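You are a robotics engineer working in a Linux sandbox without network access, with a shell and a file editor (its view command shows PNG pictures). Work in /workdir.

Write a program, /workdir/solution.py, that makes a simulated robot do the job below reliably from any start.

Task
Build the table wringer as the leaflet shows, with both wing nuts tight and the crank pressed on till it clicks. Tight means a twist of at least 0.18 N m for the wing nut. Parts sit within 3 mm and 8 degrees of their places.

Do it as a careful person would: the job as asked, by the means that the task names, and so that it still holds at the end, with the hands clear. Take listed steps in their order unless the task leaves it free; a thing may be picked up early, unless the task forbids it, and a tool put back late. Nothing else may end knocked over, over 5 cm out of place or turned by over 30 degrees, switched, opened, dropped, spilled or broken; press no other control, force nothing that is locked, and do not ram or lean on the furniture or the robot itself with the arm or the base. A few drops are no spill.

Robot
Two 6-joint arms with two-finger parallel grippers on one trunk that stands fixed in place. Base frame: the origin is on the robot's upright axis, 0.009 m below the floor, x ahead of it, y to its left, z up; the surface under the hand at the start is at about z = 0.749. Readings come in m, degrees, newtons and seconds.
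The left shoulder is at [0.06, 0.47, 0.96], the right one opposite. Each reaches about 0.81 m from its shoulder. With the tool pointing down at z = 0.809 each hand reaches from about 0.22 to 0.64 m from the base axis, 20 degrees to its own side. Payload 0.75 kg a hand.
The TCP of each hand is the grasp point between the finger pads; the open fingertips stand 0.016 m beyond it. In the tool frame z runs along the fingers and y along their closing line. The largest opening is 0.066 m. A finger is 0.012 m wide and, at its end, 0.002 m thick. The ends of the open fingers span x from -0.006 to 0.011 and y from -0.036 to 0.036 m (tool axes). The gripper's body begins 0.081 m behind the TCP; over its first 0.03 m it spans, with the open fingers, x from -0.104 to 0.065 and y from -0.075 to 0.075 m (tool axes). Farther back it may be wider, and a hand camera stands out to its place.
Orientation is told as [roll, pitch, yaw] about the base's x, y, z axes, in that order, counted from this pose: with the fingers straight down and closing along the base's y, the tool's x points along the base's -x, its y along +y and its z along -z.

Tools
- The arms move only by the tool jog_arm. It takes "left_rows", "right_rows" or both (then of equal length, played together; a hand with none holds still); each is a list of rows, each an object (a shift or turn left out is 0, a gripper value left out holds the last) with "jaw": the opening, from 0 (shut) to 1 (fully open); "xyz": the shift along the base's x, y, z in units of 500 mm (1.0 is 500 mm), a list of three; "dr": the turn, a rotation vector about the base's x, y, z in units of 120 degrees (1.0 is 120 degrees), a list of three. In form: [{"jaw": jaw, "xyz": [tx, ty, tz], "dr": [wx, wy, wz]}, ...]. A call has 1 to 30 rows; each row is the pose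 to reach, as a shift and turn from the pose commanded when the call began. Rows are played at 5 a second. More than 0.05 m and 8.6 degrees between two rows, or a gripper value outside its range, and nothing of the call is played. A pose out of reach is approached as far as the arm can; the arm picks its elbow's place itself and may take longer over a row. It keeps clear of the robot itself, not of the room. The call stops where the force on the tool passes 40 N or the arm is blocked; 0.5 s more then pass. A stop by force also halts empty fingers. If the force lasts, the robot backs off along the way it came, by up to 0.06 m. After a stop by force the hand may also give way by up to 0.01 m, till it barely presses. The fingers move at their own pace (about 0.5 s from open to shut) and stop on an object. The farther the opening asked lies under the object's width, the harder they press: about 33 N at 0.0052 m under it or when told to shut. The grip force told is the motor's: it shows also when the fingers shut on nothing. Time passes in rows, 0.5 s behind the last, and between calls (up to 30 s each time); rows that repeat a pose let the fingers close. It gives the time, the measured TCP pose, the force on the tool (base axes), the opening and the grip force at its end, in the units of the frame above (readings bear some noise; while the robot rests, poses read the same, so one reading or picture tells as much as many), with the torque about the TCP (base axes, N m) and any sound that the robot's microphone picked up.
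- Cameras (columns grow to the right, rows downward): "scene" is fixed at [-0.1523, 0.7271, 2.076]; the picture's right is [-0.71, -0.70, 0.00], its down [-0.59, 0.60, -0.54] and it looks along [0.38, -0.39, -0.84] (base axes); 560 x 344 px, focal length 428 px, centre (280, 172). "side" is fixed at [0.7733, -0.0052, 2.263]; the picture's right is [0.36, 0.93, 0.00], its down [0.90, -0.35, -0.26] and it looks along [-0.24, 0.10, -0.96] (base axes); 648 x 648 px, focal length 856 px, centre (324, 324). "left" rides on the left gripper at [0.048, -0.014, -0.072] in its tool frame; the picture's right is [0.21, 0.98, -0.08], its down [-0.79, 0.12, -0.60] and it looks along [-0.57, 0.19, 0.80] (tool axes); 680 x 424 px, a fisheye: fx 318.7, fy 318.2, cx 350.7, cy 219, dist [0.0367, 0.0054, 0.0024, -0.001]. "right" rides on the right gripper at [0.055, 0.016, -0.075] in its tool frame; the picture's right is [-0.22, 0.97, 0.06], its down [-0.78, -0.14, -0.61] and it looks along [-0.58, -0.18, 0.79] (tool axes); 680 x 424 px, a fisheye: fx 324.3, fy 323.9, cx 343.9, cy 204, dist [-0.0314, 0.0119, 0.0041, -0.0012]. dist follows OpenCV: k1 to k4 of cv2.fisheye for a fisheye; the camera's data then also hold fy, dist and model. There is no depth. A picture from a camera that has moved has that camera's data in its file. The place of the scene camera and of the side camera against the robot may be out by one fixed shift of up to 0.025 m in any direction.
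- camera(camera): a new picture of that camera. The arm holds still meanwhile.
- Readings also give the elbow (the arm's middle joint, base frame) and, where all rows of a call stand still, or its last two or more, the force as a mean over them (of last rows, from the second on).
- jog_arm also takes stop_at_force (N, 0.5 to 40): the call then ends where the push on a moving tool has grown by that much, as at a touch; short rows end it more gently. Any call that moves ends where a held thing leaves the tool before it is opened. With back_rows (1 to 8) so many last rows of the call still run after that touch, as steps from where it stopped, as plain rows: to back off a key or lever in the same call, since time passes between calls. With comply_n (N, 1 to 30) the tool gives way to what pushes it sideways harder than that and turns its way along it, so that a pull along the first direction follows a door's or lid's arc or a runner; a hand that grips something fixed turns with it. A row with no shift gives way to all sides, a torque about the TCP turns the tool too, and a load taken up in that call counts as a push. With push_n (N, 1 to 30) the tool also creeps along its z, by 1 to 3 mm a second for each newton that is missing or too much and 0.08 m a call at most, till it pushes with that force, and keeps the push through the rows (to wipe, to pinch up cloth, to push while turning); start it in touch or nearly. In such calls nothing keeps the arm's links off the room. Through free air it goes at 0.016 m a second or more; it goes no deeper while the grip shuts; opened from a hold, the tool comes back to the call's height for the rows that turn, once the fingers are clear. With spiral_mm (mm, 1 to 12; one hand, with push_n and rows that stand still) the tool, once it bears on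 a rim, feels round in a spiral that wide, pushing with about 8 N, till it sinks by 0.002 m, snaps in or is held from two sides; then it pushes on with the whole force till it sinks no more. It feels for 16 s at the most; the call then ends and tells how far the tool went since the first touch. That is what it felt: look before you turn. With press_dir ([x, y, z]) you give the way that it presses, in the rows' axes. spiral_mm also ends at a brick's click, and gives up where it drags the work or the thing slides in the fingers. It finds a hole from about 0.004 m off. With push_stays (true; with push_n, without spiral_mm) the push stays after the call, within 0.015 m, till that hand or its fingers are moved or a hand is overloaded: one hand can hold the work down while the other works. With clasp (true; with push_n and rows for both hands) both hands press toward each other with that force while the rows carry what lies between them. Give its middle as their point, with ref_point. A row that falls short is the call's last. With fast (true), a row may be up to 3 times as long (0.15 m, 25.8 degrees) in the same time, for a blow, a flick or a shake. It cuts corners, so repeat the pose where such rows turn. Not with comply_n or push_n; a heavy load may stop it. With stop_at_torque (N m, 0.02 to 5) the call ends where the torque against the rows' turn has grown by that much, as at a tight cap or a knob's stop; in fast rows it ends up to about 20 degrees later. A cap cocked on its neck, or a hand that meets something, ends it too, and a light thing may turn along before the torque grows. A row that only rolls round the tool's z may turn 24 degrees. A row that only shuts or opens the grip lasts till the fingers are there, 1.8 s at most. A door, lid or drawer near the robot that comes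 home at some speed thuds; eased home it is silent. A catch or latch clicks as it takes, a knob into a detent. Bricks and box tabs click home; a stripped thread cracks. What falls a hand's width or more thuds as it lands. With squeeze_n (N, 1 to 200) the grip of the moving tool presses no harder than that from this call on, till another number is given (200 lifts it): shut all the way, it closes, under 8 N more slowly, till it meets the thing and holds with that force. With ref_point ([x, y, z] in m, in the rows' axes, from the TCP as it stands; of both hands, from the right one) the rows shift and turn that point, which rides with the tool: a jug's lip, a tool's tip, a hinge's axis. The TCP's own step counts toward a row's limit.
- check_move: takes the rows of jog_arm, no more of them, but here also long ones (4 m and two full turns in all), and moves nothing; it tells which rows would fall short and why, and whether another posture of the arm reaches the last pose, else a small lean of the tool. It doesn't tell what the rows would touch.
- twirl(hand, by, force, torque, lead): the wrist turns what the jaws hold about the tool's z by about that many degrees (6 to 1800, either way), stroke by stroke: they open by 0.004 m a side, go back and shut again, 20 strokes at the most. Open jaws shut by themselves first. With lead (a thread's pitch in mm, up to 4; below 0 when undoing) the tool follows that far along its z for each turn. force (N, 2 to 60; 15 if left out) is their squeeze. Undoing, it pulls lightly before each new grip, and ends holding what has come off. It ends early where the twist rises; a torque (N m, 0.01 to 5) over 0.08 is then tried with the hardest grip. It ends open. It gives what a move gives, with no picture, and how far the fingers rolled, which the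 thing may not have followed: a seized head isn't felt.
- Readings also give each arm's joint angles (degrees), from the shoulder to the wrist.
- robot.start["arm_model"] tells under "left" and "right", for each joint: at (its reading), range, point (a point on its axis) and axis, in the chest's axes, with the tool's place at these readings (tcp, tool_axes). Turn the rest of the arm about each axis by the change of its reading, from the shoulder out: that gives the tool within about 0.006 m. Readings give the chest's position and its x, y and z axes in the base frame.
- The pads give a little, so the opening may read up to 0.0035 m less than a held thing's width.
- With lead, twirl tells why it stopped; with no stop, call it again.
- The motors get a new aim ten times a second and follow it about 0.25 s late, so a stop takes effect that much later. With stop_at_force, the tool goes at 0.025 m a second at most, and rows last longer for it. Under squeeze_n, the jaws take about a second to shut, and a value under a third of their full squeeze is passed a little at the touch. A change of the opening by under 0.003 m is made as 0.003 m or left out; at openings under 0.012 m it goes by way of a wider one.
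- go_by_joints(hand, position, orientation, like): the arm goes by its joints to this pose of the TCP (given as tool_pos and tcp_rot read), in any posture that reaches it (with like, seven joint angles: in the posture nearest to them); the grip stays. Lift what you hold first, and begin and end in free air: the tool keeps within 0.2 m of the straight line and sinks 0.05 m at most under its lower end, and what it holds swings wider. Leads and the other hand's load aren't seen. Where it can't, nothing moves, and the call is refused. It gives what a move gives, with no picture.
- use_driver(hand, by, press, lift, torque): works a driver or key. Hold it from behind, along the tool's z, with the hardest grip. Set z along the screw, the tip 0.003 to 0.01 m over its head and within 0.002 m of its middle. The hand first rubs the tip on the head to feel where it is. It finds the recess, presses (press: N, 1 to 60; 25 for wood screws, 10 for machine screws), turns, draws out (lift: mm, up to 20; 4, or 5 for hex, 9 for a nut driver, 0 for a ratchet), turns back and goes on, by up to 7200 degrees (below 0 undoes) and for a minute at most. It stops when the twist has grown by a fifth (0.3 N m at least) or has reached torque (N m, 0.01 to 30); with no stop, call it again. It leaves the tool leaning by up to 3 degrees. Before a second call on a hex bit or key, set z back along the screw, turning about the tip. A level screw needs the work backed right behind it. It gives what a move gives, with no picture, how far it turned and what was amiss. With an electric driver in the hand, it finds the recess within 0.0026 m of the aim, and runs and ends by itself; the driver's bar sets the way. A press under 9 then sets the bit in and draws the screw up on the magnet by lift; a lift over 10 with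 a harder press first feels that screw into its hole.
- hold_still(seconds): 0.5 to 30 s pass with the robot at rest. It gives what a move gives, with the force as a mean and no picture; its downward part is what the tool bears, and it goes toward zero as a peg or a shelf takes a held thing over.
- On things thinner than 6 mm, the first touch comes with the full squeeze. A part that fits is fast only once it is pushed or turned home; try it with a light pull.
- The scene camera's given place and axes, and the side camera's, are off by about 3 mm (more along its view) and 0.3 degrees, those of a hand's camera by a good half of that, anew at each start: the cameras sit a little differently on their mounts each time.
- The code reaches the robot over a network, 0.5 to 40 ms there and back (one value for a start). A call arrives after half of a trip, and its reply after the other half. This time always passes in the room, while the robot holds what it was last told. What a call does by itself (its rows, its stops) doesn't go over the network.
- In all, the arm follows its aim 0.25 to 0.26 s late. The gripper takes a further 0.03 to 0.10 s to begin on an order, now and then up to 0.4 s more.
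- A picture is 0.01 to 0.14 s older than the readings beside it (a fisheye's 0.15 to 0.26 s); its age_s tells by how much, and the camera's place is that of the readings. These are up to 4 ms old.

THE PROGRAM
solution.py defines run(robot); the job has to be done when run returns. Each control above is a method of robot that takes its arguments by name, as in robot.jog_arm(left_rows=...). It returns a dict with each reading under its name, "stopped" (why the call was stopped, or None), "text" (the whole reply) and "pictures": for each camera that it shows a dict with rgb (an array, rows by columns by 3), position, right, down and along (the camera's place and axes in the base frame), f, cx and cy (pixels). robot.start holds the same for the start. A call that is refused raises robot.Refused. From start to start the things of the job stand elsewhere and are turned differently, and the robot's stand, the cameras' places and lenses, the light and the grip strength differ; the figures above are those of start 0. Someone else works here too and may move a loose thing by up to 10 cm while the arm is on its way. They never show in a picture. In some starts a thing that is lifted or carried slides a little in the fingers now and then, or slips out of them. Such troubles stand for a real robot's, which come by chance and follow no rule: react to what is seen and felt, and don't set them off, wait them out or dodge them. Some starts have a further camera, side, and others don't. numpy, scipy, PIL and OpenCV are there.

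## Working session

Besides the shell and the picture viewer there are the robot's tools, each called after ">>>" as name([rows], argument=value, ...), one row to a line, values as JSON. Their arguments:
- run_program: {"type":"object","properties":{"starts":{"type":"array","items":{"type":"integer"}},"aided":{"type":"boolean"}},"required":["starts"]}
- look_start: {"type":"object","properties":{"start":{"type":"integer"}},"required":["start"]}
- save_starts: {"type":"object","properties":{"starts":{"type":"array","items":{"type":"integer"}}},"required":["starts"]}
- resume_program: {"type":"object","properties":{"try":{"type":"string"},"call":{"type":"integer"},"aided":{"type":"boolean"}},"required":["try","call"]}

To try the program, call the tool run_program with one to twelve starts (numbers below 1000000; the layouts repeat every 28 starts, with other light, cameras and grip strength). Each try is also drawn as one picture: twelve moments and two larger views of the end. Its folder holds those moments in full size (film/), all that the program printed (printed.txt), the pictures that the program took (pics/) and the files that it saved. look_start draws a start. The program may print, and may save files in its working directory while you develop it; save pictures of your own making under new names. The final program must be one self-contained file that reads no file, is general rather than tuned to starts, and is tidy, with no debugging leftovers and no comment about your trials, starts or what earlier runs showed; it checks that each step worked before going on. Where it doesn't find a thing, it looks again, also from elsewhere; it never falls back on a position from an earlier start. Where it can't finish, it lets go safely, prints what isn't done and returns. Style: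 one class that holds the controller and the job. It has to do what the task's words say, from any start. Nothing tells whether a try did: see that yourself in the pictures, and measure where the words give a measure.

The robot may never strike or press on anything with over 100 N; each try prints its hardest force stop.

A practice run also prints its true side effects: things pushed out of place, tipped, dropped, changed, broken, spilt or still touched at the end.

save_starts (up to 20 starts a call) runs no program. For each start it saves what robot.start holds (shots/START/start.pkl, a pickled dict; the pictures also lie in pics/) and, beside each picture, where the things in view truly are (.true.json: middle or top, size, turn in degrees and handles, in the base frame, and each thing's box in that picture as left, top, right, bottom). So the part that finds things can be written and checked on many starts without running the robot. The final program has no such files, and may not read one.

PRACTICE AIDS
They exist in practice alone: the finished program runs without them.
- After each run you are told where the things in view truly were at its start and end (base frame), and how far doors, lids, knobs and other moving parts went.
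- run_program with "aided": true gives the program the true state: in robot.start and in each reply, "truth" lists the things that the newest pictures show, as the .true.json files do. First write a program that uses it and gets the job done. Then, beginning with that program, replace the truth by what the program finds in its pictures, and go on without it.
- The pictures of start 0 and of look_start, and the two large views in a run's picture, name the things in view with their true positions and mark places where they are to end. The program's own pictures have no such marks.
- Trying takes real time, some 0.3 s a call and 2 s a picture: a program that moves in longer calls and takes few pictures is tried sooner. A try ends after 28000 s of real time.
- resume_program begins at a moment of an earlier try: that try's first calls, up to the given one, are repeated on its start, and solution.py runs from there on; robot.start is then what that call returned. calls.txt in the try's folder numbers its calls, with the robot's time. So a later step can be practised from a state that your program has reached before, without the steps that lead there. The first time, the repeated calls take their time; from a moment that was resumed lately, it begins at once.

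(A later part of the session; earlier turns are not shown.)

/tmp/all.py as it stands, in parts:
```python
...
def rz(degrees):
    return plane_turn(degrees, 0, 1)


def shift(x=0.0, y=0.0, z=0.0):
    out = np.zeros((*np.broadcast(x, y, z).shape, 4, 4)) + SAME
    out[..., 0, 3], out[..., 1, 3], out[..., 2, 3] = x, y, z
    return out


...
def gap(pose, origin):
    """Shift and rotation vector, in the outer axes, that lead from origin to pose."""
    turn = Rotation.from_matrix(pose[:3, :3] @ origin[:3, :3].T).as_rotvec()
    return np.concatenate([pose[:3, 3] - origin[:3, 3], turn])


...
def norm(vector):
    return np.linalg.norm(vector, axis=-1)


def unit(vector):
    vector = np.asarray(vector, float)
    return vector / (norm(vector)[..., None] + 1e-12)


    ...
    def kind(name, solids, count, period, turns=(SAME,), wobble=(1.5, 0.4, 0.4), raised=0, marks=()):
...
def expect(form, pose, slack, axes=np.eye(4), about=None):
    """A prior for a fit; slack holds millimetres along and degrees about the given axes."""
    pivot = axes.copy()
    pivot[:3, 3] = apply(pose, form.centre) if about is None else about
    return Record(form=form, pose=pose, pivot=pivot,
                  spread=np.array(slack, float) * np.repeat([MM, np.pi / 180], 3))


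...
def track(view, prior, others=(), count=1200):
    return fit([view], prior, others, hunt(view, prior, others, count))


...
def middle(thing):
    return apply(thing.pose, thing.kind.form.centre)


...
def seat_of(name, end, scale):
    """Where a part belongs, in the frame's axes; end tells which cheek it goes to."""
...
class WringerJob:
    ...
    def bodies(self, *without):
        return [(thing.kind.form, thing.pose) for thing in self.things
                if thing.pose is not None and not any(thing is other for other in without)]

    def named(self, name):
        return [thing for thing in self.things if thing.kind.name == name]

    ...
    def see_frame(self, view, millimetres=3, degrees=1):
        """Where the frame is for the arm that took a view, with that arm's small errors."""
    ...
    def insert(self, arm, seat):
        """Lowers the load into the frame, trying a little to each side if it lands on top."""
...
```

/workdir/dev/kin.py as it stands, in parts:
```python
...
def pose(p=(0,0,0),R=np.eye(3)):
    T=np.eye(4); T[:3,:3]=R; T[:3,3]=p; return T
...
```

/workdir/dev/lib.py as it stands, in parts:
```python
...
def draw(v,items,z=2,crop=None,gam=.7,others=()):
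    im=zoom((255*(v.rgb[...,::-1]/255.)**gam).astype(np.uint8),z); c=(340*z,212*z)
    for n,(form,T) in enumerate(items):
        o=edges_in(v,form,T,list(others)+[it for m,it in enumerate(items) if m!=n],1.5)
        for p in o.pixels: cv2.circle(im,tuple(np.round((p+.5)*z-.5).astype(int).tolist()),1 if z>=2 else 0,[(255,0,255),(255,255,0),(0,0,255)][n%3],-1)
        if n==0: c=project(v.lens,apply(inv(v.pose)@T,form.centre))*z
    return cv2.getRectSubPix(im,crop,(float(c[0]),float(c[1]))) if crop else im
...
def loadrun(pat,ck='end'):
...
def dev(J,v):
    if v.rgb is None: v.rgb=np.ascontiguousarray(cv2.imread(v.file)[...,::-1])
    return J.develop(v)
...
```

View /tmp/t.jpg

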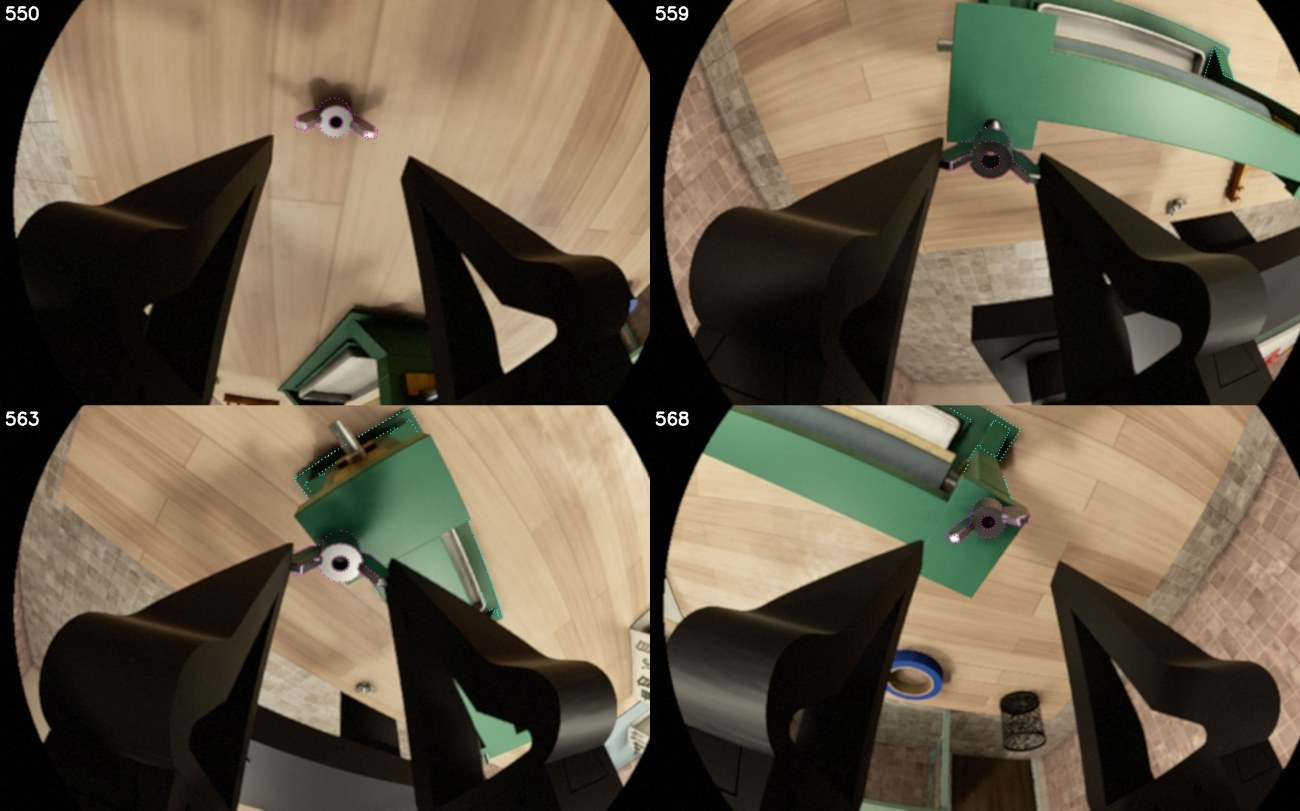

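```bash
cd /workdir/dev && cat > /tmp/a.py <<'E'
import sys; sys.path.insert(0,'/workdir/dev')
from lib import *
ims=[]
for r,ns in (('054_start7',(563,568)),('054_start35',(569,574))):
    J,V,seen=loadrun(r); S=dict(seen)
    for n in ns:
        v=dev(J,[v for v in V if v.n==n][0])
        for t,(_,p) in zip(J.things,v.things): t.pose=p
        b=J.see_frame(v); k=J.kinds['wing nut']; seat=b@seat_of('wing nut',1,J.scale)
        o=min([o for o in S[n] if 'nut' in o['name']],key=lambda o:-o['centre'][2]); f=[o for m,x in seen if m<=n for o in x if 'frame' in o['name']][-1]
        z=b[2,3]+o['foot_top_z'][0]-f['foot_top_z'][0]; P=shift(*seat[:2,3],z)@rz(o['yaw']+90)
        nut=min(J.named('wing nut'),key=lambda t:-t.pose[2,3])
        F=track(v,expect(k.form,P,(5,5,5,1,1,8)),J.bodies(nut),800); ray=unit(P[:3,3]-v.pose[:3,3])
        print(r,n,'over seat %.1f'%((z-seat[2,3])*1e3),gap(F.pose,P)[:3]*1e3,'along %.1f'%(gap(F.pose,P)[:3]@ray*1e3),norm(P[:3,3]-v.pose[:3,3]),F.score)
        ims.append(np.vstack([draw(v,[(k.form,T),(J.capped_frame,b)],3,(400,260)) for T in (P,F.pose)]))
cv2.imwrite('/tmp/t.jpg',np.hstack(ims))
E
python /tmp/a.py
```

```text
054_start7 563 over seat 5.9 [0.25 0.68 1.16] along -1.3 0.10807994136809562 0.28195455994047436
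054_start7 568 over seat 5.6 [-2.68 -1.31  2.91] along -3.8 0.1369246560005274 0.26595487260773026
054_start35 569 over seat 5.6 [0.19 0.69 1.11] along -1.2 0.10827899974044307 0.2717246423716874
054_start35 574 over seat 5.7 [-2.08 -0.64  1.91] along -2.5 0.1391796740844689 0.2700643756610176
```

View /tmp/t.jpg

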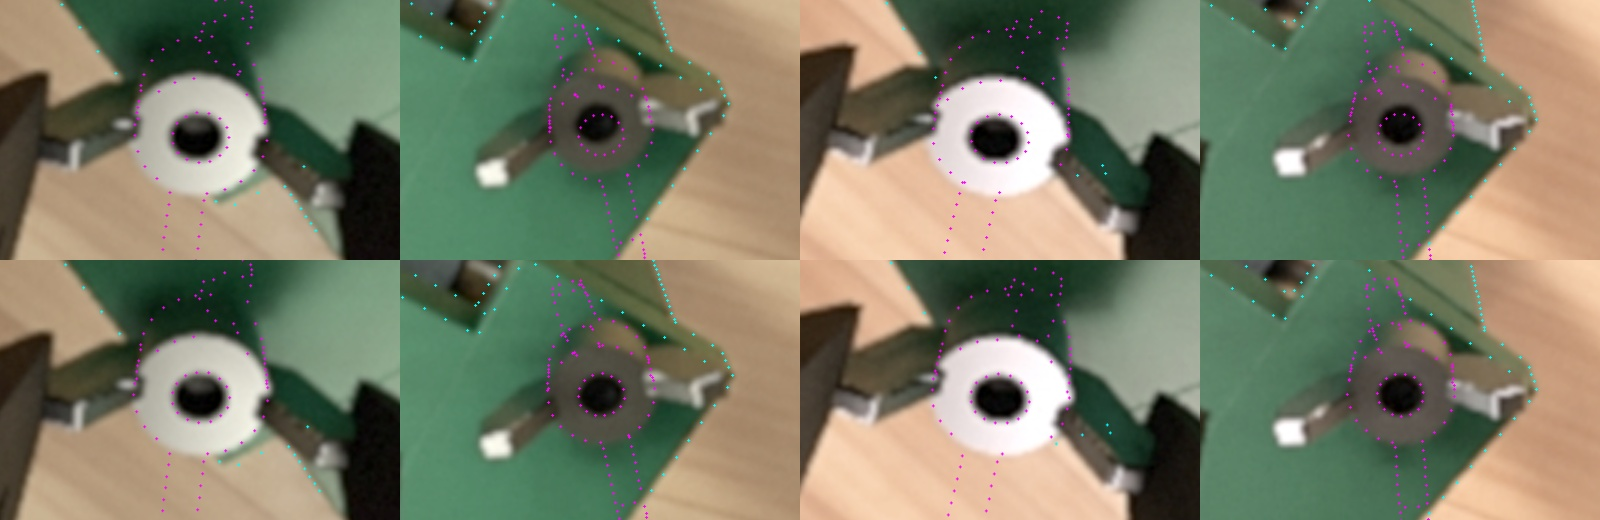

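```bash
cd /workdir/dev && sed -i "s/o\['yaw'\]+90/o['yaw']/" /tmp/a.py && python /tmp/a.py
```

```text
054_start7 563 over seat 5.9 [0.33 0.79 1.25] along -1.4 0.10807994136809562 0.4947281692468902
054_start7 568 over seat 5.6 [-2.67 -1.27  2.74] along -3.6 0.1369246560005274 0.40626637364212254
054_start35 569 over seat 5.6 [0.88 1.34 2.44] along -2.9 0.10827899974044307 0.5056184795413242
054_start35 574 over seat 5.7 [-2.05 -0.65  1.7 ] along -2.3 0.1391796740844689 0.41001717014294276
```

View /tmp/t.jpg

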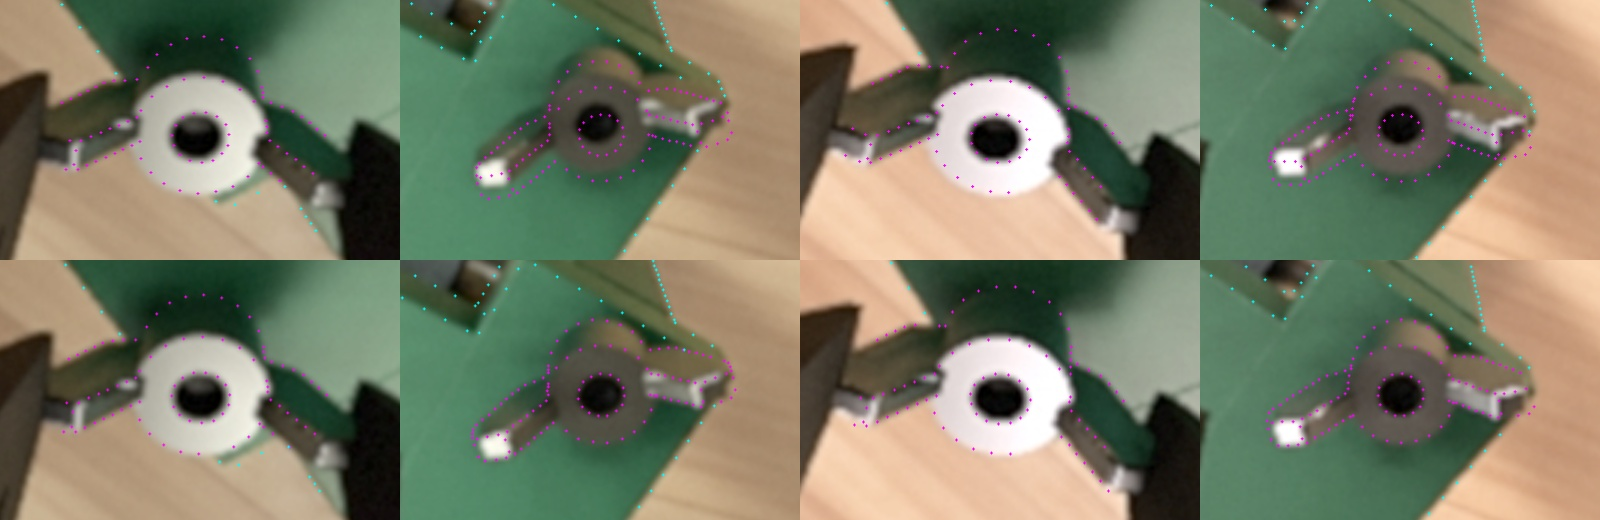

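```bash
cd /workdir && dev/nz 043_start0 559 580 | head -8; dev/lo 054_start28 470 620 | cut -c1-110 | grep -v "frame frame\|lineup"; dev/nz 054_start28 476 620 | grep -v "foot -[0-9]\{2\}$" | awk 'NR%1==0' | cut -c1-50 | paste - - 
```

```text
559 [ 330 -216  756] yaw -71.0 tilt 90 foot -193
559 [330 453 969] yaw 147.0 tilt 5 foot 16
560 [332 454 959] yaw 147.0 tilt 6 foot 5
561 [333 454 958] yaw -163.0 tilt 0 foot 6
571 [333 454 958] yaw 153.0 tilt 0 foot 6
572 [333 454 958] yaw 107.0 tilt 0 foot 5
573 [333 454 958] yaw 62.0 tilt 0 foot 5
574 [333 454 958] yaw 18.0 tilt 0 foot 5
 0 0 == checkpoint find cpu 0
 470 774 seated bar s59 w56 n151 [-1.5 -2.3 -1.5 0.6 -1.1 0.3] 
 470 774 SEAT bar [0.7 1.3 0.7 -1.1 -0.1 -0.1] [1.2 1.6 0.5] tilt 0 yaw 128.0 z [0.928, 0.942]
 470 774 == checkpoint wing1 cpu 118
 470 774 SETBACK no hand can get at it
 472 779 SETBACK no hand can get at it
 474 783 LEG wing left cost 0.0 at [399.9 765 759.4] tilt 0 seat
 476 786 lying wing s38 w36 n98 [0.9 4.3 0.3 1.1 1.9 0.5] 
 478 788 lying wing s40 w37 n114 [0.1 0.2 0.5 1.4 0 -0.5] 
 480 792 grasp wing [-0.1 -0.4 -1.2 0.1 -0.3 0.1] 
 483 794 load wing s54 w53 n89 [0.1 -0.2 -0.7 -1 -2.7 0 ] dw -1.6
 484 801 STOP jog_arm stopped in row 26 (left hand): the held thing left the tool; the commanded pose is now t
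 484 801 TEXT heard: thud
 484 801 SETBACK the arm was stopped on its way
 502 836 LEG wing right cost 7.6 at [333.8 -212.2 756.8] tilt 41 [347.9 41.1 750.1]
 505 845 lying wing s49 w47 n111 [-4.4 -7.5 -2.2 -2.6 -1 -0.6] 
 507 847 lying wing s44 w41 n111 [-0.4 0 -0.3 -0.9 -0.8 -0.1] 
 508 849 grasp wing [-0.8 -0.2 -0.3 -0.2 0.2 0.2] 
 511 852 load wing s56 w50 n91 [0.4 0.1 -0.5 0.3 0.1 -0.2] dw -1.6
 513 859 load wing s44 w37 n91 [0.2 0.1 -0.4 0.2 0.5 0 ] dw -1.6
 515 862 down wing [2.4 2.2 0.5 0.3 0.3 -0.2] 
 517 865 LEG wing left cost 0.2 at [347.9 41.1 759.4] tilt 0 seat
 520 873 lying wing s42 w41 n100 [3.5 7.6 0.1 0.9 3.2 2.6] 
 522 875 lying wing s39 w37 n116 [0.7 0.5 0.2 0.7 -1.3 -0.3] 
 524 878 grasp wing [1.4 0.3 1.1 0.1 -0.3 0.1] 
 527 881 load wing s52 w50 n91 [0.4 -0.1 -1 -1.6 -1.8 0.6] dw -1.6
 529 888 load wing s37 w29 n96 [1.1 -0.5 2.7 1.2 -2.1 -2.1] dw -2.0
 532 891 load wing s39 w32 n91 [-0.4 0.1 0.8 0.6 -0.5 -0.8] dw -2.0
 533 894 STOP jog_arm stopped in row 7 (left hand): the held thing left the tool; the commanded pose is now th
 533 894 lower 4 wing [5.6 -15.1 9 -2 0.6 2.6] 
 535 901 SETBACK it is not held as it should be
 538 905 SETBACK no hand can get at it
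 540 909 SETBACK no hand can get at it
 559 950 LEG wing left cost 12.9 at [534.5 702.4 756.8] tilt 1 [282.4 66.9 757.5]
 561 954 lying wing s34 w32 n72 [0.6 0.9 -1.1 3.4 -0.1 1 ] 
 563 956 lying wing s32 w29 n93 [0.4 -0.2 -0.7 -1 -1 -0.6] 
 564 958 grasp wing [0.1 -0.2 0 0 0.2 -0.1] 
 567 961 load wing s40 w36 n91 [0.2 0 -1.2 -0.1 -1.2 0.1] dw -1.6
 570 970 load wing s39 w38 n87 [-0.1 0 0.1 -0.1 -0.3 0.3] dw -1.6
 573 974 down wing [3.2 -0.8 2.1 -0.4 -0.6 0.2] 
 575 977 LEG wing left cost 7.6 at [287.9 75.9 756.6] tilt 43 [287.8 75.7 750.1]
 577 982 lying wing s43 w41 n104 [3.3 -1.7 -1.3 3.6 -1.6 -1.2] 
 579 984 lying wing s42 w40 n113 [0 -0.8 -0.1 0.2 -0.3 -0.2] 
 581 987 grasp wing [-0.1 -0.2 -0.2 -0.1 0 -0.1] 
 584 990 load wing s43 w40 n89 [-1.3 -0.4 0.5 0.2 1.1 1.7] dw -1.6
 586 996 load wing s44 w42 n88 [0.1 0 -0.1 0.5 -0.7 1 ] dw -1.6
 588 1000 down wing [0.3 -0.7 0.2 -0.1 0.1 -0.1] 
 590 1002 LEG wing left cost 0.0 at [287.8 75.7 759.4] tilt 0 seat
 592 1005 lying wing s37 w38 n95 [0.6 -1.6 0.3 -1.7 -3.7 0 ] 
 594 1007 lying wing s36 w36 n114 [-1 -0.1 -0.3 -0.1 -0.5 -0.1] 
 595 1009 grasp wing [0.2 0.7 -1.5 0 0.1 0 ] 
 598 1012 load wing s46 w45 n88 [0.6 -0.3 -1.8 0.6 0.3 0.2] dw -1.6
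 600 1017 load wing s41 w40 n88 [0.4 -0.1 -0.7 0 -1.3 0.3] dw -1.6
 602 1019 load wing s48 w48 n87 [0.2 -0.1 -0.5 0 -0.4 0.1] dw -1.6
 603 1023 lower 4 wing [-3.3 -3.6 3.2 -0.7 0.9 0.1] 
 605 1030 SETBACK it is not held as it should be
 610 1043 down wing [-0.6 -0.1 -3.8 0.2 0.2 -0.1] 
 612 1046 LEG wing left cost 0.0 at [501.6 527.6 759.4] tilt 0 seat
 614 1048 lying wing s37 w37 n89 [-13.4 -4.2 -0.3 2.6 -2.6 -14.6] 
 614 1048 SETBACK it has moved
 616 1052 SETBACK no hand can get at it
Stopped at wing nut: no hand can get at it Not done: wing nut, wing nut, crank
 619 1062 == checkpoint end cpu 152
476 [ 330 -216  756] yaw -71.0 tilt 90 foot -193	476 [403 767 759] yaw -86.0 tilt 0 foot -193
482 [407 769 805] yaw -86.0 tilt 0 foot -148	484 [537 699 756] yaw -76.0 tilt 90 foot -193
485 [537 699 756] yaw 14.0 tilt 90 foot -193	509 [ 330 -216  756] yaw -148.0 tilt 90 foot -193
510 [ 328 -217  799] yaw 75.0 tilt 90 foot -150	511 [ 328 -218  799] yaw 67.0 tilt 90 foot -150
512 [342  43 781] yaw -83.0 tilt 11 foot -173	514 [350  47 774] yaw -84.0 tilt 10 foot -180
515 [350  48 760] yaw -84.0 tilt 10 foot -194	516 [350  46 759] yaw -82.0 tilt 0 foot -193
525 [352  47 760] yaw -82.0 tilt 2 foot -194	526 [354  47 801] yaw -82.0 tilt 3 foot -152
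527 [354  48 801] yaw -82.0 tilt 3 foot -152	528 [340 454 980] yaw 149.0 tilt 7 foot 25
529 [340 454 979] yaw 149.0 tilt 7 foot 25	530 [340 451 968] yaw 147.0 tilt 6 foot 14
531 [340 453 966] yaw 147.0 tilt 6 foot 12	533 [343 452 959] yaw 148.0 tilt 0 foot 6
534 [343 452 958] yaw -3.0 tilt 0 foot 6	537 [343 452 958] yaw 3.0 tilt 0 foot 6
565 [537 700 756] yaw -55.0 tilt 90 foot -193	566 [537 699 797] yaw 37.0 tilt 90 foot -152
567 [537 699 798] yaw 37.0 tilt 90 foot -152	568 [282  72 791] yaw 82.0 tilt 94 foot -159
569 [283  72 784] yaw 81.0 tilt 94 foot -166	571 [288  74 769] yaw 81.0 tilt 94 foot -181
572 [288  73 758] yaw 86.0 tilt 94 foot -192	573 [289  72 758] yaw 87.0 tilt 94 foot -192
574 [289  70 756] yaw 57.0 tilt 90 foot -193	582 [288  69 756] yaw -31.0 tilt 90 foot -193
583 [288  70 798] yaw -59.0 tilt 90 foot -152	584 [288  70 798] yaw -60.0 tilt 90 foot -152
585 [284  70 787] yaw 60.0 tilt 11 foot -168	587 [285  69 773] yaw 59.0 tilt 10 foot -181
588 [284  70 760] yaw 59.0 tilt 10 foot -194	589 [284  71 760] yaw 58.0 tilt 6 foot -194
596 [284  72 760] yaw 58.0 tilt 6 foot -194	597 [284  70 802] yaw 58.0 tilt 6 foot -152
599 [340 453 984] yaw 148.0 tilt 1 foot 31	601 [340 452 971] yaw 147.0 tilt 2 foot 18
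603 [343 452 958] yaw 5.0 tilt 0 foot 6	603 [341 451 973] yaw 138.0 tilt 40 foot 10
604 [343 452 958] yaw 149.0 tilt 0 foot 5	604 [341 452 973] yaw -173.0 tilt 45 foot 9
605 [343 452 958] yaw 147.0 tilt 0 foot 5	605 [342 454 982] yaw -173.0 tilt 45 foot 19
607 [477 513 980] yaw 88.0 tilt 45 foot 17	608 [496 524 797] yaw 129.0 tilt 46 foot -166
609 [500 523 789] yaw 129.0 tilt 46 foot -174	610 [498 523 773] yaw 129.0 tilt 45 foot -190
611 [490 522 761] yaw 127.0 tilt 13 foot -196	612 [489 520 759] yaw 127.0 tilt 0 foot -193
```

```bash
cd /workdir/dev && cat > bel <<'E'
#!/usr/bin/env python
# bel CK RUN.. : beliefs that are off the truth
import sys; sys.path.insert(0,'/workdir/dev')
from lib import *
TN={'frame':'frame','bar':'top bar','pan':'drip','grey roller':'grey top','cream roller':'cream','rest':'rest','crank':'crank','buffer':'buffer','brass block':'brass','wing nut':'nut','bearing':'bearing'}
for r in sys.argv[2:]:
  for d in sorted(glob.glob('/workdir/runs/'+r)):
    r=os.path.basename(d)
    try: J,V,seen=loadrun(r,sys.argv[1])
    except Exception: print(r,'-'); continue
    N=int(sorted(glob.glob(J.dir+'/ck_%s*'%sys.argv[1]))[-1][:-4].split('_')[-1]); out=[]
    for t in J.things:
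        if t.kind.name not in TN: continue
        if t.pose is None: out.append(t.kind.name+' NONE'); continue
        O=[o for n,x in seen if n<=N for o in x if TN[t.kind.name] in o['name']]; e=min(norm(middle(t)[:2]-o['centre'][:2]) for o in O)
        if e>.014: out.append('%s at %s off %.0f s%.2f'%(t.kind.name,(middle(t)*1e3).astype(int),e*1e3,getattr(t,'score',0)))
    print(r,N,out)
E
chmod +x bel; ./bel plac '054*' '043*'; cat ../src/f_find.py
```

```text
054_start10 46 ['rest at [313 -40 755] off 20 s0.66']
054_start12 47 ['rest at [389 291 746] off 20 s0.60']
054_start15 68 []
054_start16 56 ['cream roller NONE', 'rest at [357 -28 761] off 19 s0.60']
054_start2 -
054_start28 47 ['wing nut at [770 760 754] off 582 s0.15']
054_start33 66 ['rest at [292 114 755] off 18 s0.65']
054_start35 51 ['rest at [303  29 745] off 20 s0.55']
054_start37 80 ['rest at [344 116 758] off 14 s0.61', 'bearing NONE']
054_start7 50 ['wing nut at [923 674 739] off 708 s0.13']
043_start0 44 ['rest at [337 128 759] off 25 s0.66']
043_start10 44 ['rest at [313 -39 756] off 20 s0.64']
043_start15 40 []
043_start28 45 []
043_start33 62 ['rest at [294 114 754] off 15 s0.63', 'bearing at [ 286 -274  757] off 19 s0.12']
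043_start35 53 ['rest at [305  39 746] off 21 s0.69']
043_start37 70 []
043_start7 50 []


def lying(kind, pose, millimetres, degrees):
    """A prior for a thing that lies about at a pose."""
    along = pose[:3, 0] if abs(pose[2, 0]) < 0.7 else pose[:3, 2]
    return expect(kind.form, pose, (millimetres, millimetres, *kind.wobble, degrees),
                  rz(heading(along)))


def nearest_twin(kind, pose, former):
    twins = pose @ kind.twins
    return twins[(twins[:, :3, :3] * former[:3, :3]).sum((1, 2)).argmax()]


def find_large(views, kind, lie, spots, yaws, others):
    """Poses among the spots in which a large thing shows by both its paints and its edges."""
    finds = []
    for guess in sweep(views, kind.form, lie, spots, yaws, 3):
        near = best_views(views, kind.form, guess.pose, others, 3)
        if near:
            pose = track(near[0], lying(kind, guess.pose, 10, 2.5), others).pose
            found = fit(near, lying(kind, pose, 10, 2.5), others, reaches=(10, 6, 4))
            finds.append(Record(kind=kind, pose=found.pose, score=guess.score + found.score))
    return finds


def marks_shown(view, kind, pose, others):
    """How much of a thing's marks a view shows, and could show, as it lies and end for end."""
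    pose, shown = fit([view], lying(kind, pose, 4, 1), others).pose, np.zeros((2, 2))
    slides = np.mgrid[-2:3, -2:3].reshape(2, -1, 1).transpose(1, 2, 0)
    for i, turned in enumerate((pose, pose @ rz(180))):
        edge = edges_in(view, kind.marks, turned, [(kind.form, turned), *others], 1.5)
        if len(edge.pixels) > 5:
            shown[:, i] = support(view, edge, edge.pixels + slides, 1.2).sum(1).max(), len(edge.pixels)
    return shown


def mosaic(views, spots, others=()):
    """The logarithm of the colours at spots of the table's plane, and where any view shows them."""
    total = weights = 0.0
    for view in views:
        pixels, shown = unhidden(view, spots, others)
        weight = (shown / norm(spots - view.pose[:3, 3]) ** 6)[..., None]
        total, weights = total + weight * sample(view.rgb, pixels), weights + weight
    return np.log(total / (weights + 1e-9) + 8).astype(np.float32), weights[..., 0] > 0


def find_table(views, centre, height):
    """The table's rectangle, by its straight edges round a spot near its middle."""
    step, halves = 0.005, np.array([110, 200])
    cells = np.dstack(np.mgrid[-halves[0]:halves[0] + 1, -halves[1]:halves[1] + 1])
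    plan, shown = mosaic(views, np.insert(centre[:2] + cells * step, 2, height, 2))
    shown = cv2.erode(np.float32(shown & (plan[..., 1] > 3.9)), np.ones((5, 5)))
    plan = blur(plan, 1) @ np.float32([[3, 0, 0], [-3, -3, 1], [0, 3, 0]])
    best = Record(score=-1)
    for yaw in np.arange(-12, 12.1, 0.5):
        pixels = (cells @ rz(yaw)[:2, :2].T + halves)[..., ::-1]
        image, weight = sample(plan, pixels), sample(shown, pixels)[..., None]
        score, middle = 0, []
        for axis, size in enumerate(np.round(TABLE_SIZE / step).astype(int)):
            slope = np.moveaxis(np.gradient(image, axis=axis) * weight, axis, 0)[:, 60:-60]
            lines = norm(np.median(slope, 1)) ** 0.7
            pairs = lines[size:] + lines[:-size]
            score += pairs.max()
            middle.append((pairs.argmax() + size / 2 - halves[axis]) * step)
        if score > best.score:
            best = Record(score=score, pose=shift(*centre[:2], height) @ rz(yaw) @ shift(*middle))
    return best.pose


TABLE_SIZE = np.array([0.7, 1.395])


def within(points, plot, margin=0.035):
    """Tells which points lie over the table, whose middle is at plot."""
    return (np.abs(apply(inv(plot), points)[..., :2]) < TABLE_SIZE / 2 - margin).all(-1)


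def tint_within(views, plot):
    """The middling colour of the table in a camera's views."""
    spots, found = grid(0.02, plot[2, 3]), []
    spots = spots[within(spots, plot)]
    for view in views:
        pixels, shown = unhidden(view, spots[norm(spots - view.pose[:3, 3]) < 0.6], ())
        found.append(sample(colours(view.rgb), pixels)[shown > 0])
    found = np.vstack(found)
    return np.median(found[norm((found - np.median(found, 0)) * [3, 3, 1]) < 0.5], 0)


def find_clutter(views, spots, plot, others):
    """Things on the table that are not of the kit, each taken for a tall drum."""
    plan, shown = mosaic(views, spots, others)
    shown &= within(spots, plot @ shift(0.04), -0.03)
    covered = np.uint8(shown & (plan[..., 0] < np.median(plan[shown][:, 0]) - 0.6))
    rims = cv2.findContours(covered, cv2.RETR_EXTERNAL, cv2.CHAIN_APPROX_SIMPLE)[0]
    cv2.drawContours(covered, rims, -1, 1, cv2.FILLED)
    depth, drums = cv2.distanceTransform(covered, cv2.DIST_L2, 5) * norm(spots[0, 1] - spots[0, 0]), []
    while depth.max() > 0.03:
        spot, radius = spots[np.unravel_index(depth.argmax(), depth.shape)], depth.max() + 0.005
        form = shape([lathe((0, 0, 0), 2, [(0, radius / MM), (90, radius / MM)], "black")], 1.0, 10)
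        drums.append(Record(kind=Record(name="clutter", form=form, small=False, marks=None), pose=shift(*spot)))
        depth[norm(spots - spot) < radius + 0.03] = 0
    return drums


def unhidden(view, points, others):
    """Pixels of points, and one for each that the view shows, else zero."""
    back = inv(view.pose)
    seen = apply(back, points)
    pixels = project(view.lens, seen)
    shown = sample(view.clear, pixels) > 0.9
    bodies = [(form, back @ pose) for form, pose in others]
    shown[shown] = cast_all(bodies, unit(seen[shown]))[0] > norm(seen[shown])
    return pixels, shown.astype(np.float32)


def busy_spots(views, spots, plot, others):
    """The spots of a grid that show edges running all ways, as small parts do; plainest first."""
    total, weights = 0.0, 0.02
    for view in views:
        height, width = view.clear.shape
        beams = rays(view.lens, np.dstack(np.meshgrid(np.arange(1.5, width, 4), np.arange(1.5, height, 4))))
        beams, eye = beams @ view.pose[:3, :3].T, view.pose[:3, 3]
        floor = eye + beams * (plot[2, 3] - eye[2]) / np.minimum(beams[..., 2:], -0.05)
        free = unhidden(view, floor, others)[1] * within(floor, plot, 0)
        free = cv2.erode(cv2.resize(free, (width, height)), np.ones((7, 7))) > 0.9
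        image = np.log(blur(view.rgb.astype(np.float32), 1) + 20)
        gy, gx = np.gradient(image, axis=(0, 1))
        gain = free / (norm(gx) ** 2 + norm(gy) ** 2 + 0.008)
        size = 0.011 * view.lens.fx / (eye[2] - plot[2, 3] + 0.05)
        xx, yy, xy = (blur((a * b).sum(2) * gain, size) for a, b in ((gx, gx), (gy, gy), (gx, gy)))
        pixels, shown = unhidden(view, spots + [0, 0, 0.01], others)
        weight = blur(shown, 1.5) ** 2 * (0.4 / norm(spots - eye)) ** 4
        total = total + weight * sample(xx + yy - np.hypot(xx - yy, 2 * xy), pixels)
        weights = weights + weight
    score = total / weights
    peaks = (score == cv2.dilate(score, np.ones((9, 9)))) & (score > 0.02)
    return spots[peaks][np.argsort(-score[peaks])]


def shading(form, pose, eye, beams):
    """Four layers that a shape's picture is made of: its top, itself, its shadow and the ground."""
    beams, size = beams.reshape(-1, 3) @ pose[:3, :3], beams.shape[:2]
    far, higher = (cast(form, apply(inv(pose), eye + [0, 0, up]), beams)[0].reshape(size)
                   for up in (0, 1e-4))
    top, whole = (blur(np.float32(mask), 0.8) for mask in (higher > far + 0.9e-4, far < 9))
    return np.array([top, whole, blur(whole, 3) * (1 - whole), np.ones_like(whole)])


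def resemblance(view, kinds, lies, spot, others):
    """How much of what a view shows round a spot each small kind explains, in each lie and yaw."""
    size, slide, step = 38, 13, 1.7 * MM
    eye, centre, wide = view.pose[:3, 3], spot + [0, 0, 0.012], (size + 2 * slide,) * 2
    across = unit(np.cross(centre - eye, [1, 0, 0]))
    axes = np.array([across, np.cross(unit(centre - eye), across)]) * step
    beams = unit(centre + (np.dstack(np.indices(wide)) - (wide[0] - 1) / 2) @ axes - eye)
    pixels, weight = unhidden(view, eye + beams * (spot[2] - eye[2]) / beams[..., 2:], others)
    weight = cv2.erode(weight, np.ones((3, 3)))
    patch = np.moveaxis(sample(colours(view.rgb, 1.2), pixels) * [3, 3, 1], 2, 0)
    patch -= (patch * weight).sum((1, 2), keepdims=True) / (weight.sum() + 1e-6)

    def slid(layers, images):
        sums = np.fft.irfft2(np.fft.rfft2(layers, wide).conj() * np.fft.rfft2(images * weight))
        return np.moveaxis(sums[..., :2 * slide + 1, :2 * slide + 1], (-2, -1), (0, 1))

    variance = slid(np.ones((size, size)), np.square(patch).sum(0)) + 0.004 * size ** 2
    finds = []
    for kind, lie in ((kind, lie) for kind in kinds for lie in kind.lies[:lies]):
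        odds = odds_at(view, pixels, kind.form.paints[0])
        period = kind.period if abs(lie[2, 2]) > 0.99 else 360
        for yaw in range(0, period * int((weight * odds).sum() > 15), 15):
            pose = shift(*spot) @ rz(yaw) @ lie
            layers = shading(kind.form, pose, eye, beams[slide:-slide, slide:-slide])
            shared = slid(layers[:, None], patch)
            factors = np.linalg.solve(slid(layers[:, None] * layers, 1) + np.eye(4), shared)
            score = ((factors * shared).sum((2, 3)) / variance
                     * np.sqrt(0.01 + np.abs(slid(layers[1], odds)) / layers[1].sum()))
            beam = centre + (np.array(divmod(score.argmax(), 2 * slide + 1)) - slide) @ axes - eye
            place = eye + beam * (centre[2] - eye[2]) / beam[2]
            finds.append(Record(kind=kind, lie=lie, pose=shift(*(place - centre)) @ pose, score=score.max()))
    return sorted(finds, key=lambda found: -found.score)


def identify(view, kinds, lies, spot, others):
    """The small things that may lie near a spot of a close view, the likeliest first."""
    guesses, finds = resemblance(view, kinds, lies, spot, others), []
    if guesses and norm((middle(guesses[0]) - spot)[:2]) > 0.016:
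        guesses = resemblance(view, kinds, lies, np.append(middle(guesses[0])[:2], spot[2]), others)
    for kind, lie in ((kind, lie) for kind in kinds for lie in kind.lies[:lies]):
        for guess in [guess for guess in guesses if guess.lie is lie][:3]:
            if guess.score > 0.3 * guesses[0].score:
                found = track(view, lying(kind, guess.pose, 2, 7), others, 300)
                finds.append(Record(kind=kind, pose=found.pose, score=found.score * guess.score ** 0.5))
    return sorted(finds, key=lambda found: -found.score)
```

```bash
cd /workdir && f() { dev/lo $1 $2 $3 | cut -c1-100 | grep -v "frame frame\|lineup\|checkpoint\|grasp w\|load wing s[3-6]\|lying wing s[3-5]"; }; f 054_start15 599 963; dev/nz 054_start15 735 963 | awk '{k=$(NF-2)" "int($NF/30); if(k!=p)print; p=k}' | cut -c1-50 | paste - -
```

```text
 599 1023 seated bar s45 w40 n110 [0.3 -0.7 0 0.6 -0.1 0 ] 
 599 1023 SEAT bar [1.2 -0.8 -0.5 1.2 0.2 0 ] [2.1 -0.8 0.6] tilt 0 yaw 48.0 z [0.9, 0.913]
 599 1023 LEG wing left cost 0.1 at [400.4 110.8 745.6] tilt 0 seat
 614 1050 lower 3 wing [0.4 -0.6 4.7 -0.3 -0.4 -0.1] 
 617 1057 pulltest 3.5 wing [2.2 1.7 -2.7 -0.5 -1.3 0 ] 
 622 1067 nut wing s44 w40 n108 [-2.8 -2.5 -2 0 0 0.4] 
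 625 1073 boss w0.0 wing [-0.1 0.2 10.9 0 -0.3 0.2] 
 625 1073 SETBACK the fingers missed its boss
 692 1186 SETBACK it is nowhere to be seen
 694 1190 LEG wing right cost 14.1 at [466.6 -333.1 743.5] tilt 1 [485.5 -428.6 743.4]
 707 1209 down wing [-0.4 0.5 -0.7 0.1 0.1 0 ] 
 709 1213 LEG wing right cost 9.0 at [482.8 -419.1 742.6] tilt 30 [358.8 99.6 737.6]
 722 1235 down wing [0 -0.8 -1 0.2 -0.1 0 ] 
 724 1238 LEG wing left cost 0.1 at [358.8 99.6 745.2] tilt 0 seat
 739 1269 lower 3 wing [4.1 -2.5 12.9 -1.5 -1.6 0.1] 
 742 1276 load wing s11 w12 n81 [-4.3 -0.3 -2.2 0 2.6 0 ] dw -3.7
 742 1276 SETBACK it has slipped in the fingers
 746 1288 down wing [-1.4 -0.3 -3.2 0.1 0.3 -0.4] 
 748 1291 LEG wing left cost 0.1 at [403 530 745.2] tilt 0 seat
 765 1316 STOP jog_arm stopped in row 8 (left hand): the force on the tool passed its limit at 40 N 
 765 1316 lower 3 wing [2.9 -5.6 12.5 -1.3 -1.1 0 ] 
 768 1323 pulltest 12.1 wing [2.4 3.7 17.7 5.7 9.1 0 ] 
 775 1339 lower 3 wing [-5.3 -1.1 -2.6 0.4 0.9 -0.4] 
 777 1346 SETBACK it is not held as it should be
 782 1359 down wing [-0.6 -0.7 0.3 -0.2 0.1 -0.1] 
 790 1370 LEG wing left cost 2.2 at [504 565.4 745.4] tilt 20 odd
 802 1390 down wing [-0.1 0.1 0.4 -0.1 -0.1 -0.5] 
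 804 1393 LEG wing left cost 0.0 at [451.7 616.7 745.2] tilt 0 seat
 817 1414 lower 3 wing [0.9 -4 12.6 -1.3 -1.1 -0.2] 
 820 1422 pulltest 10.5 wing [-0.6 2.4 15.4 0.5 4 0 ] 
 826 1437 lower 3 wing [1.8 -3.2 11.7 -1.4 -0.7 0.3] 
 829 1444 pulltest 8.6 wing [0 2.1 13.6 3 9.5 0 ] 
 835 1460 lower 3 wing [3.4 -1 11.4 -0.9 -0.9 0.3] 
 836 1465 STOP jog_arm stopped in row 21 (left hand): the held thing left the tool; the commanded po
 836 1465 TEXT heard: thud
 837 1466 SETBACK it is not held as it should be
 899 1558 LEG wing left cost 4.3 at [729.2 330.8 742.5] tilt 40 odd
 910 1577 down wing [-0.8 1.3 0.9 0 0.2 -0.3] 
 912 1581 LEG wing left cost 13.8 at [367.6 141.9 742.6] tilt 20 [339.1 634.6 743.4]
 925 1607 down wing [3 -0.7 -1.5 0.1 -0.3 -0.1] 
 927 1610 LEG wing left cost 8.3 at [346.1 627.8 742.6] tilt 30 [395.6 124.5 737.6]
 940 1634 down wing [0.5 -0.6 -0.8 -0.1 -0.2 -0.1] 
 942 1636 LEG wing left cost 0.1 at [395.6 124.5 745.2] tilt 0 seat
 956 1665 lower 3 wing [0.8 -2.6 12.3 -0.7 -1.1 0 ] 
 957 1668 STOP jog_arm stopped in row 14 (left hand): the held thing left the tool; the commanded po
 957 1668 TEXT heard: thud
 958 1670 SETBACK it is not held as it should be
Stopped at wing nut: it is not held as it should be Not done: wing nut, wing nut, crank
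735 [501 472 953] yaw 158.0 tilt 1 foot 30	735 [503 473 927] yaw -151.0 tilt 0 foot 4
737 [504 474 939] yaw 158.0 tilt 1 foot 16	739 [506 475 939] yaw 157.0 tilt 9 foot 13
739 [503 473 927] yaw -153.0 tilt 0 foot 4	740 [506 468 940] yaw -152.0 tilt 29 foot 10
740 [503 473 926] yaw -29.0 tilt 0 foot 3	741 [506 469 948] yaw -152.0 tilt 29 foot 18
744 [397 536 775] yaw 43.0 tilt 28 foot -154	746 [397 534 747] yaw 43.0 tilt 29 foot -183
747 [394 538 743] yaw 44.0 tilt 7 foot -181	748 [393 539 743] yaw 44.0 tilt 0 foot -180
755 [392 544 789] yaw 44.0 tilt 0 foot -134	757 [503 472 949] yaw 158.0 tilt 1 foot 26
759 [503 471 942] yaw 158.0 tilt 0 foot 20	760 [505 471 942] yaw 158.0 tilt 1 foot 19
760 [503 473 926] yaw -15.0 tilt 0 foot 3	761 [505 472 942] yaw 158.0 tilt 1 foot 19
762 [504 473 941] yaw 159.0 tilt 2 foot 18	762 [503 473 926] yaw -17.0 tilt 0 foot 3
765 [507 472 941] yaw 159.0 tilt 23 foot 15	766 [504 474 938] yaw -151.0 tilt 12 foot 14
766 [503 473 926] yaw 86.0 tilt 0 foot 3	767 [505 476 950] yaw -150.0 tilt 12 foot 26
769 [504 471 987] yaw 107.0 tilt 8 foot 62	770 [502 474 950] yaw 159.0 tilt 3 foot 26
773 [503 474 938] yaw 159.0 tilt 2 foot 15	775 [502 472 940] yaw 159.0 tilt 48 foot 8
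775 [503 473 926] yaw 82.0 tilt 0 foot 3	776 [508 475 949] yaw -154.0 tilt 96 foot 18
776 [503 473 925] yaw 141.0 tilt 0 foot 2	777 [506 477 949] yaw -153.0 tilt 96 foot 18
777 [500 476 925] yaw 140.0 tilt 0 foot 2	779 [476 568 928] yaw 82.0 tilt 94 foot -2
779 [493 480 925] yaw 131.0 tilt 0 foot 2	780 [470 566 781] yaw 82.0 tilt 94 foot -150
781 [482 569 779] yaw 82.0 tilt 95 foot -152	782 [481 569 768] yaw 82.0 tilt 96 foot -162
783 [494 567 745] yaw 83.0 tilt 41 foot -187	784 [500 567 743] yaw 85.0 tilt 0 foot -180
799 [500 567 787] yaw 84.0 tilt 1 foot -136	800 [448 617 767] yaw 9.0 tilt 2 foot -156
802 [448 618 743] yaw 8.0 tilt 2 foot -180	803 [449 618 743] yaw 8.0 tilt 0 foot -180
810 [448 618 743] yaw 8.0 tilt 1 foot -180	811 [449 617 788] yaw 8.0 tilt 1 foot -135
813 [503 474 949] yaw 158.0 tilt 0 foot 26	815 [493 480 938] yaw 161.0 tilt 1 foot 15
817 [495 479 937] yaw 162.0 tilt 13 foot 12	818 [492 480 936] yaw -148.0 tilt 6 foot 12
818 [493 480 924] yaw 180.0 tilt 0 foot 1	819 [492 480 947] yaw -148.0 tilt 6 foot 23
819 [493 480 924] yaw 179.0 tilt 0 foot 1	821 [502 474 989] yaw 114.0 tilt 6 foot 65
822 [502 473 951] yaw 158.0 tilt 3 foot 27	824 [493 480 938] yaw 159.0 tilt 2 foot 15
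826 [496 480 937] yaw 158.0 tilt 12 foot 12	826 [493 480 924] yaw -174.0 tilt 0 foot 1
827 [494 479 936] yaw -153.0 tilt 10 foot 12	827 [493 480 923] yaw -98.0 tilt 0 foot 1
828 [494 480 944] yaw -153.0 tilt 11 foot 20	830 [500 474 987] yaw 107.0 tilt 16 foot 60
831 [503 474 950] yaw 157.0 tilt 2 foot 27	833 [494 482 937] yaw 160.0 tilt 1 foot 13
835 [496 483 936] yaw 159.0 tilt 11 foot 12	835 [493 480 923] yaw -101.0 tilt 0 foot 1
836 [725 332 740] yaw 148.0 tilt 90 foot -181	836 [493 480 923] yaw 132.0 tilt 0 foot 0
837 [725 332 740] yaw -122.0 tilt 90 foot -180	907 [723 333 777] yaw 177.0 tilt 90 foot -143
908 [370 137 771] yaw -96.0 tilt 95 foot -150	909 [364 148 749] yaw -114.0 tilt 94 foot -171
910 [365 145 740] yaw -109.0 tilt 94 foot -181	911 [365 144 740] yaw -109.0 tilt 90 foot -180
918 [364 145 740] yaw -112.0 tilt 93 foot -181	919 [364 147 782] yaw -118.0 tilt 93 foot -139
921 [ 363  601 1022] yaw 65.0 tilt 98 foot 98	922 [343 631 767] yaw 81.0 tilt 95 foot -155
925 [347 628 740] yaw 112.0 tilt 107 foot -185	926 [345 631 740] yaw 134.0 tilt 90 foot -180
935 [341 630 784] yaw 65.0 tilt 90 foot -135	937 [397 125 771] yaw -2.0 tilt 12 foot -153
939 [397 125 756] yaw -2.0 tilt 11 foot -169	940 [397 124 744] yaw -2.0 tilt 11 foot -180
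941 [394 124 743] yaw -1.0 tilt 0 foot -180	949 [395 123 786] yaw -2.0 tilt 0 foot -137
951 [503 368 961] yaw -119.0 tilt 1 foot 38	952 [501 474 953] yaw -22.0 tilt 0 foot 30
954 [493 480 937] yaw -19.0 tilt 1 foot 14	956 [494 480 936] yaw -19.0 tilt 6 foot 12
957 [459 692 740] yaw 21.0 tilt 90 foot -181	957 [493 480 923] yaw 109.0 tilt 0 foot 0
958 [459 692 740] yaw 111.0 tilt 90 foot -180	
```

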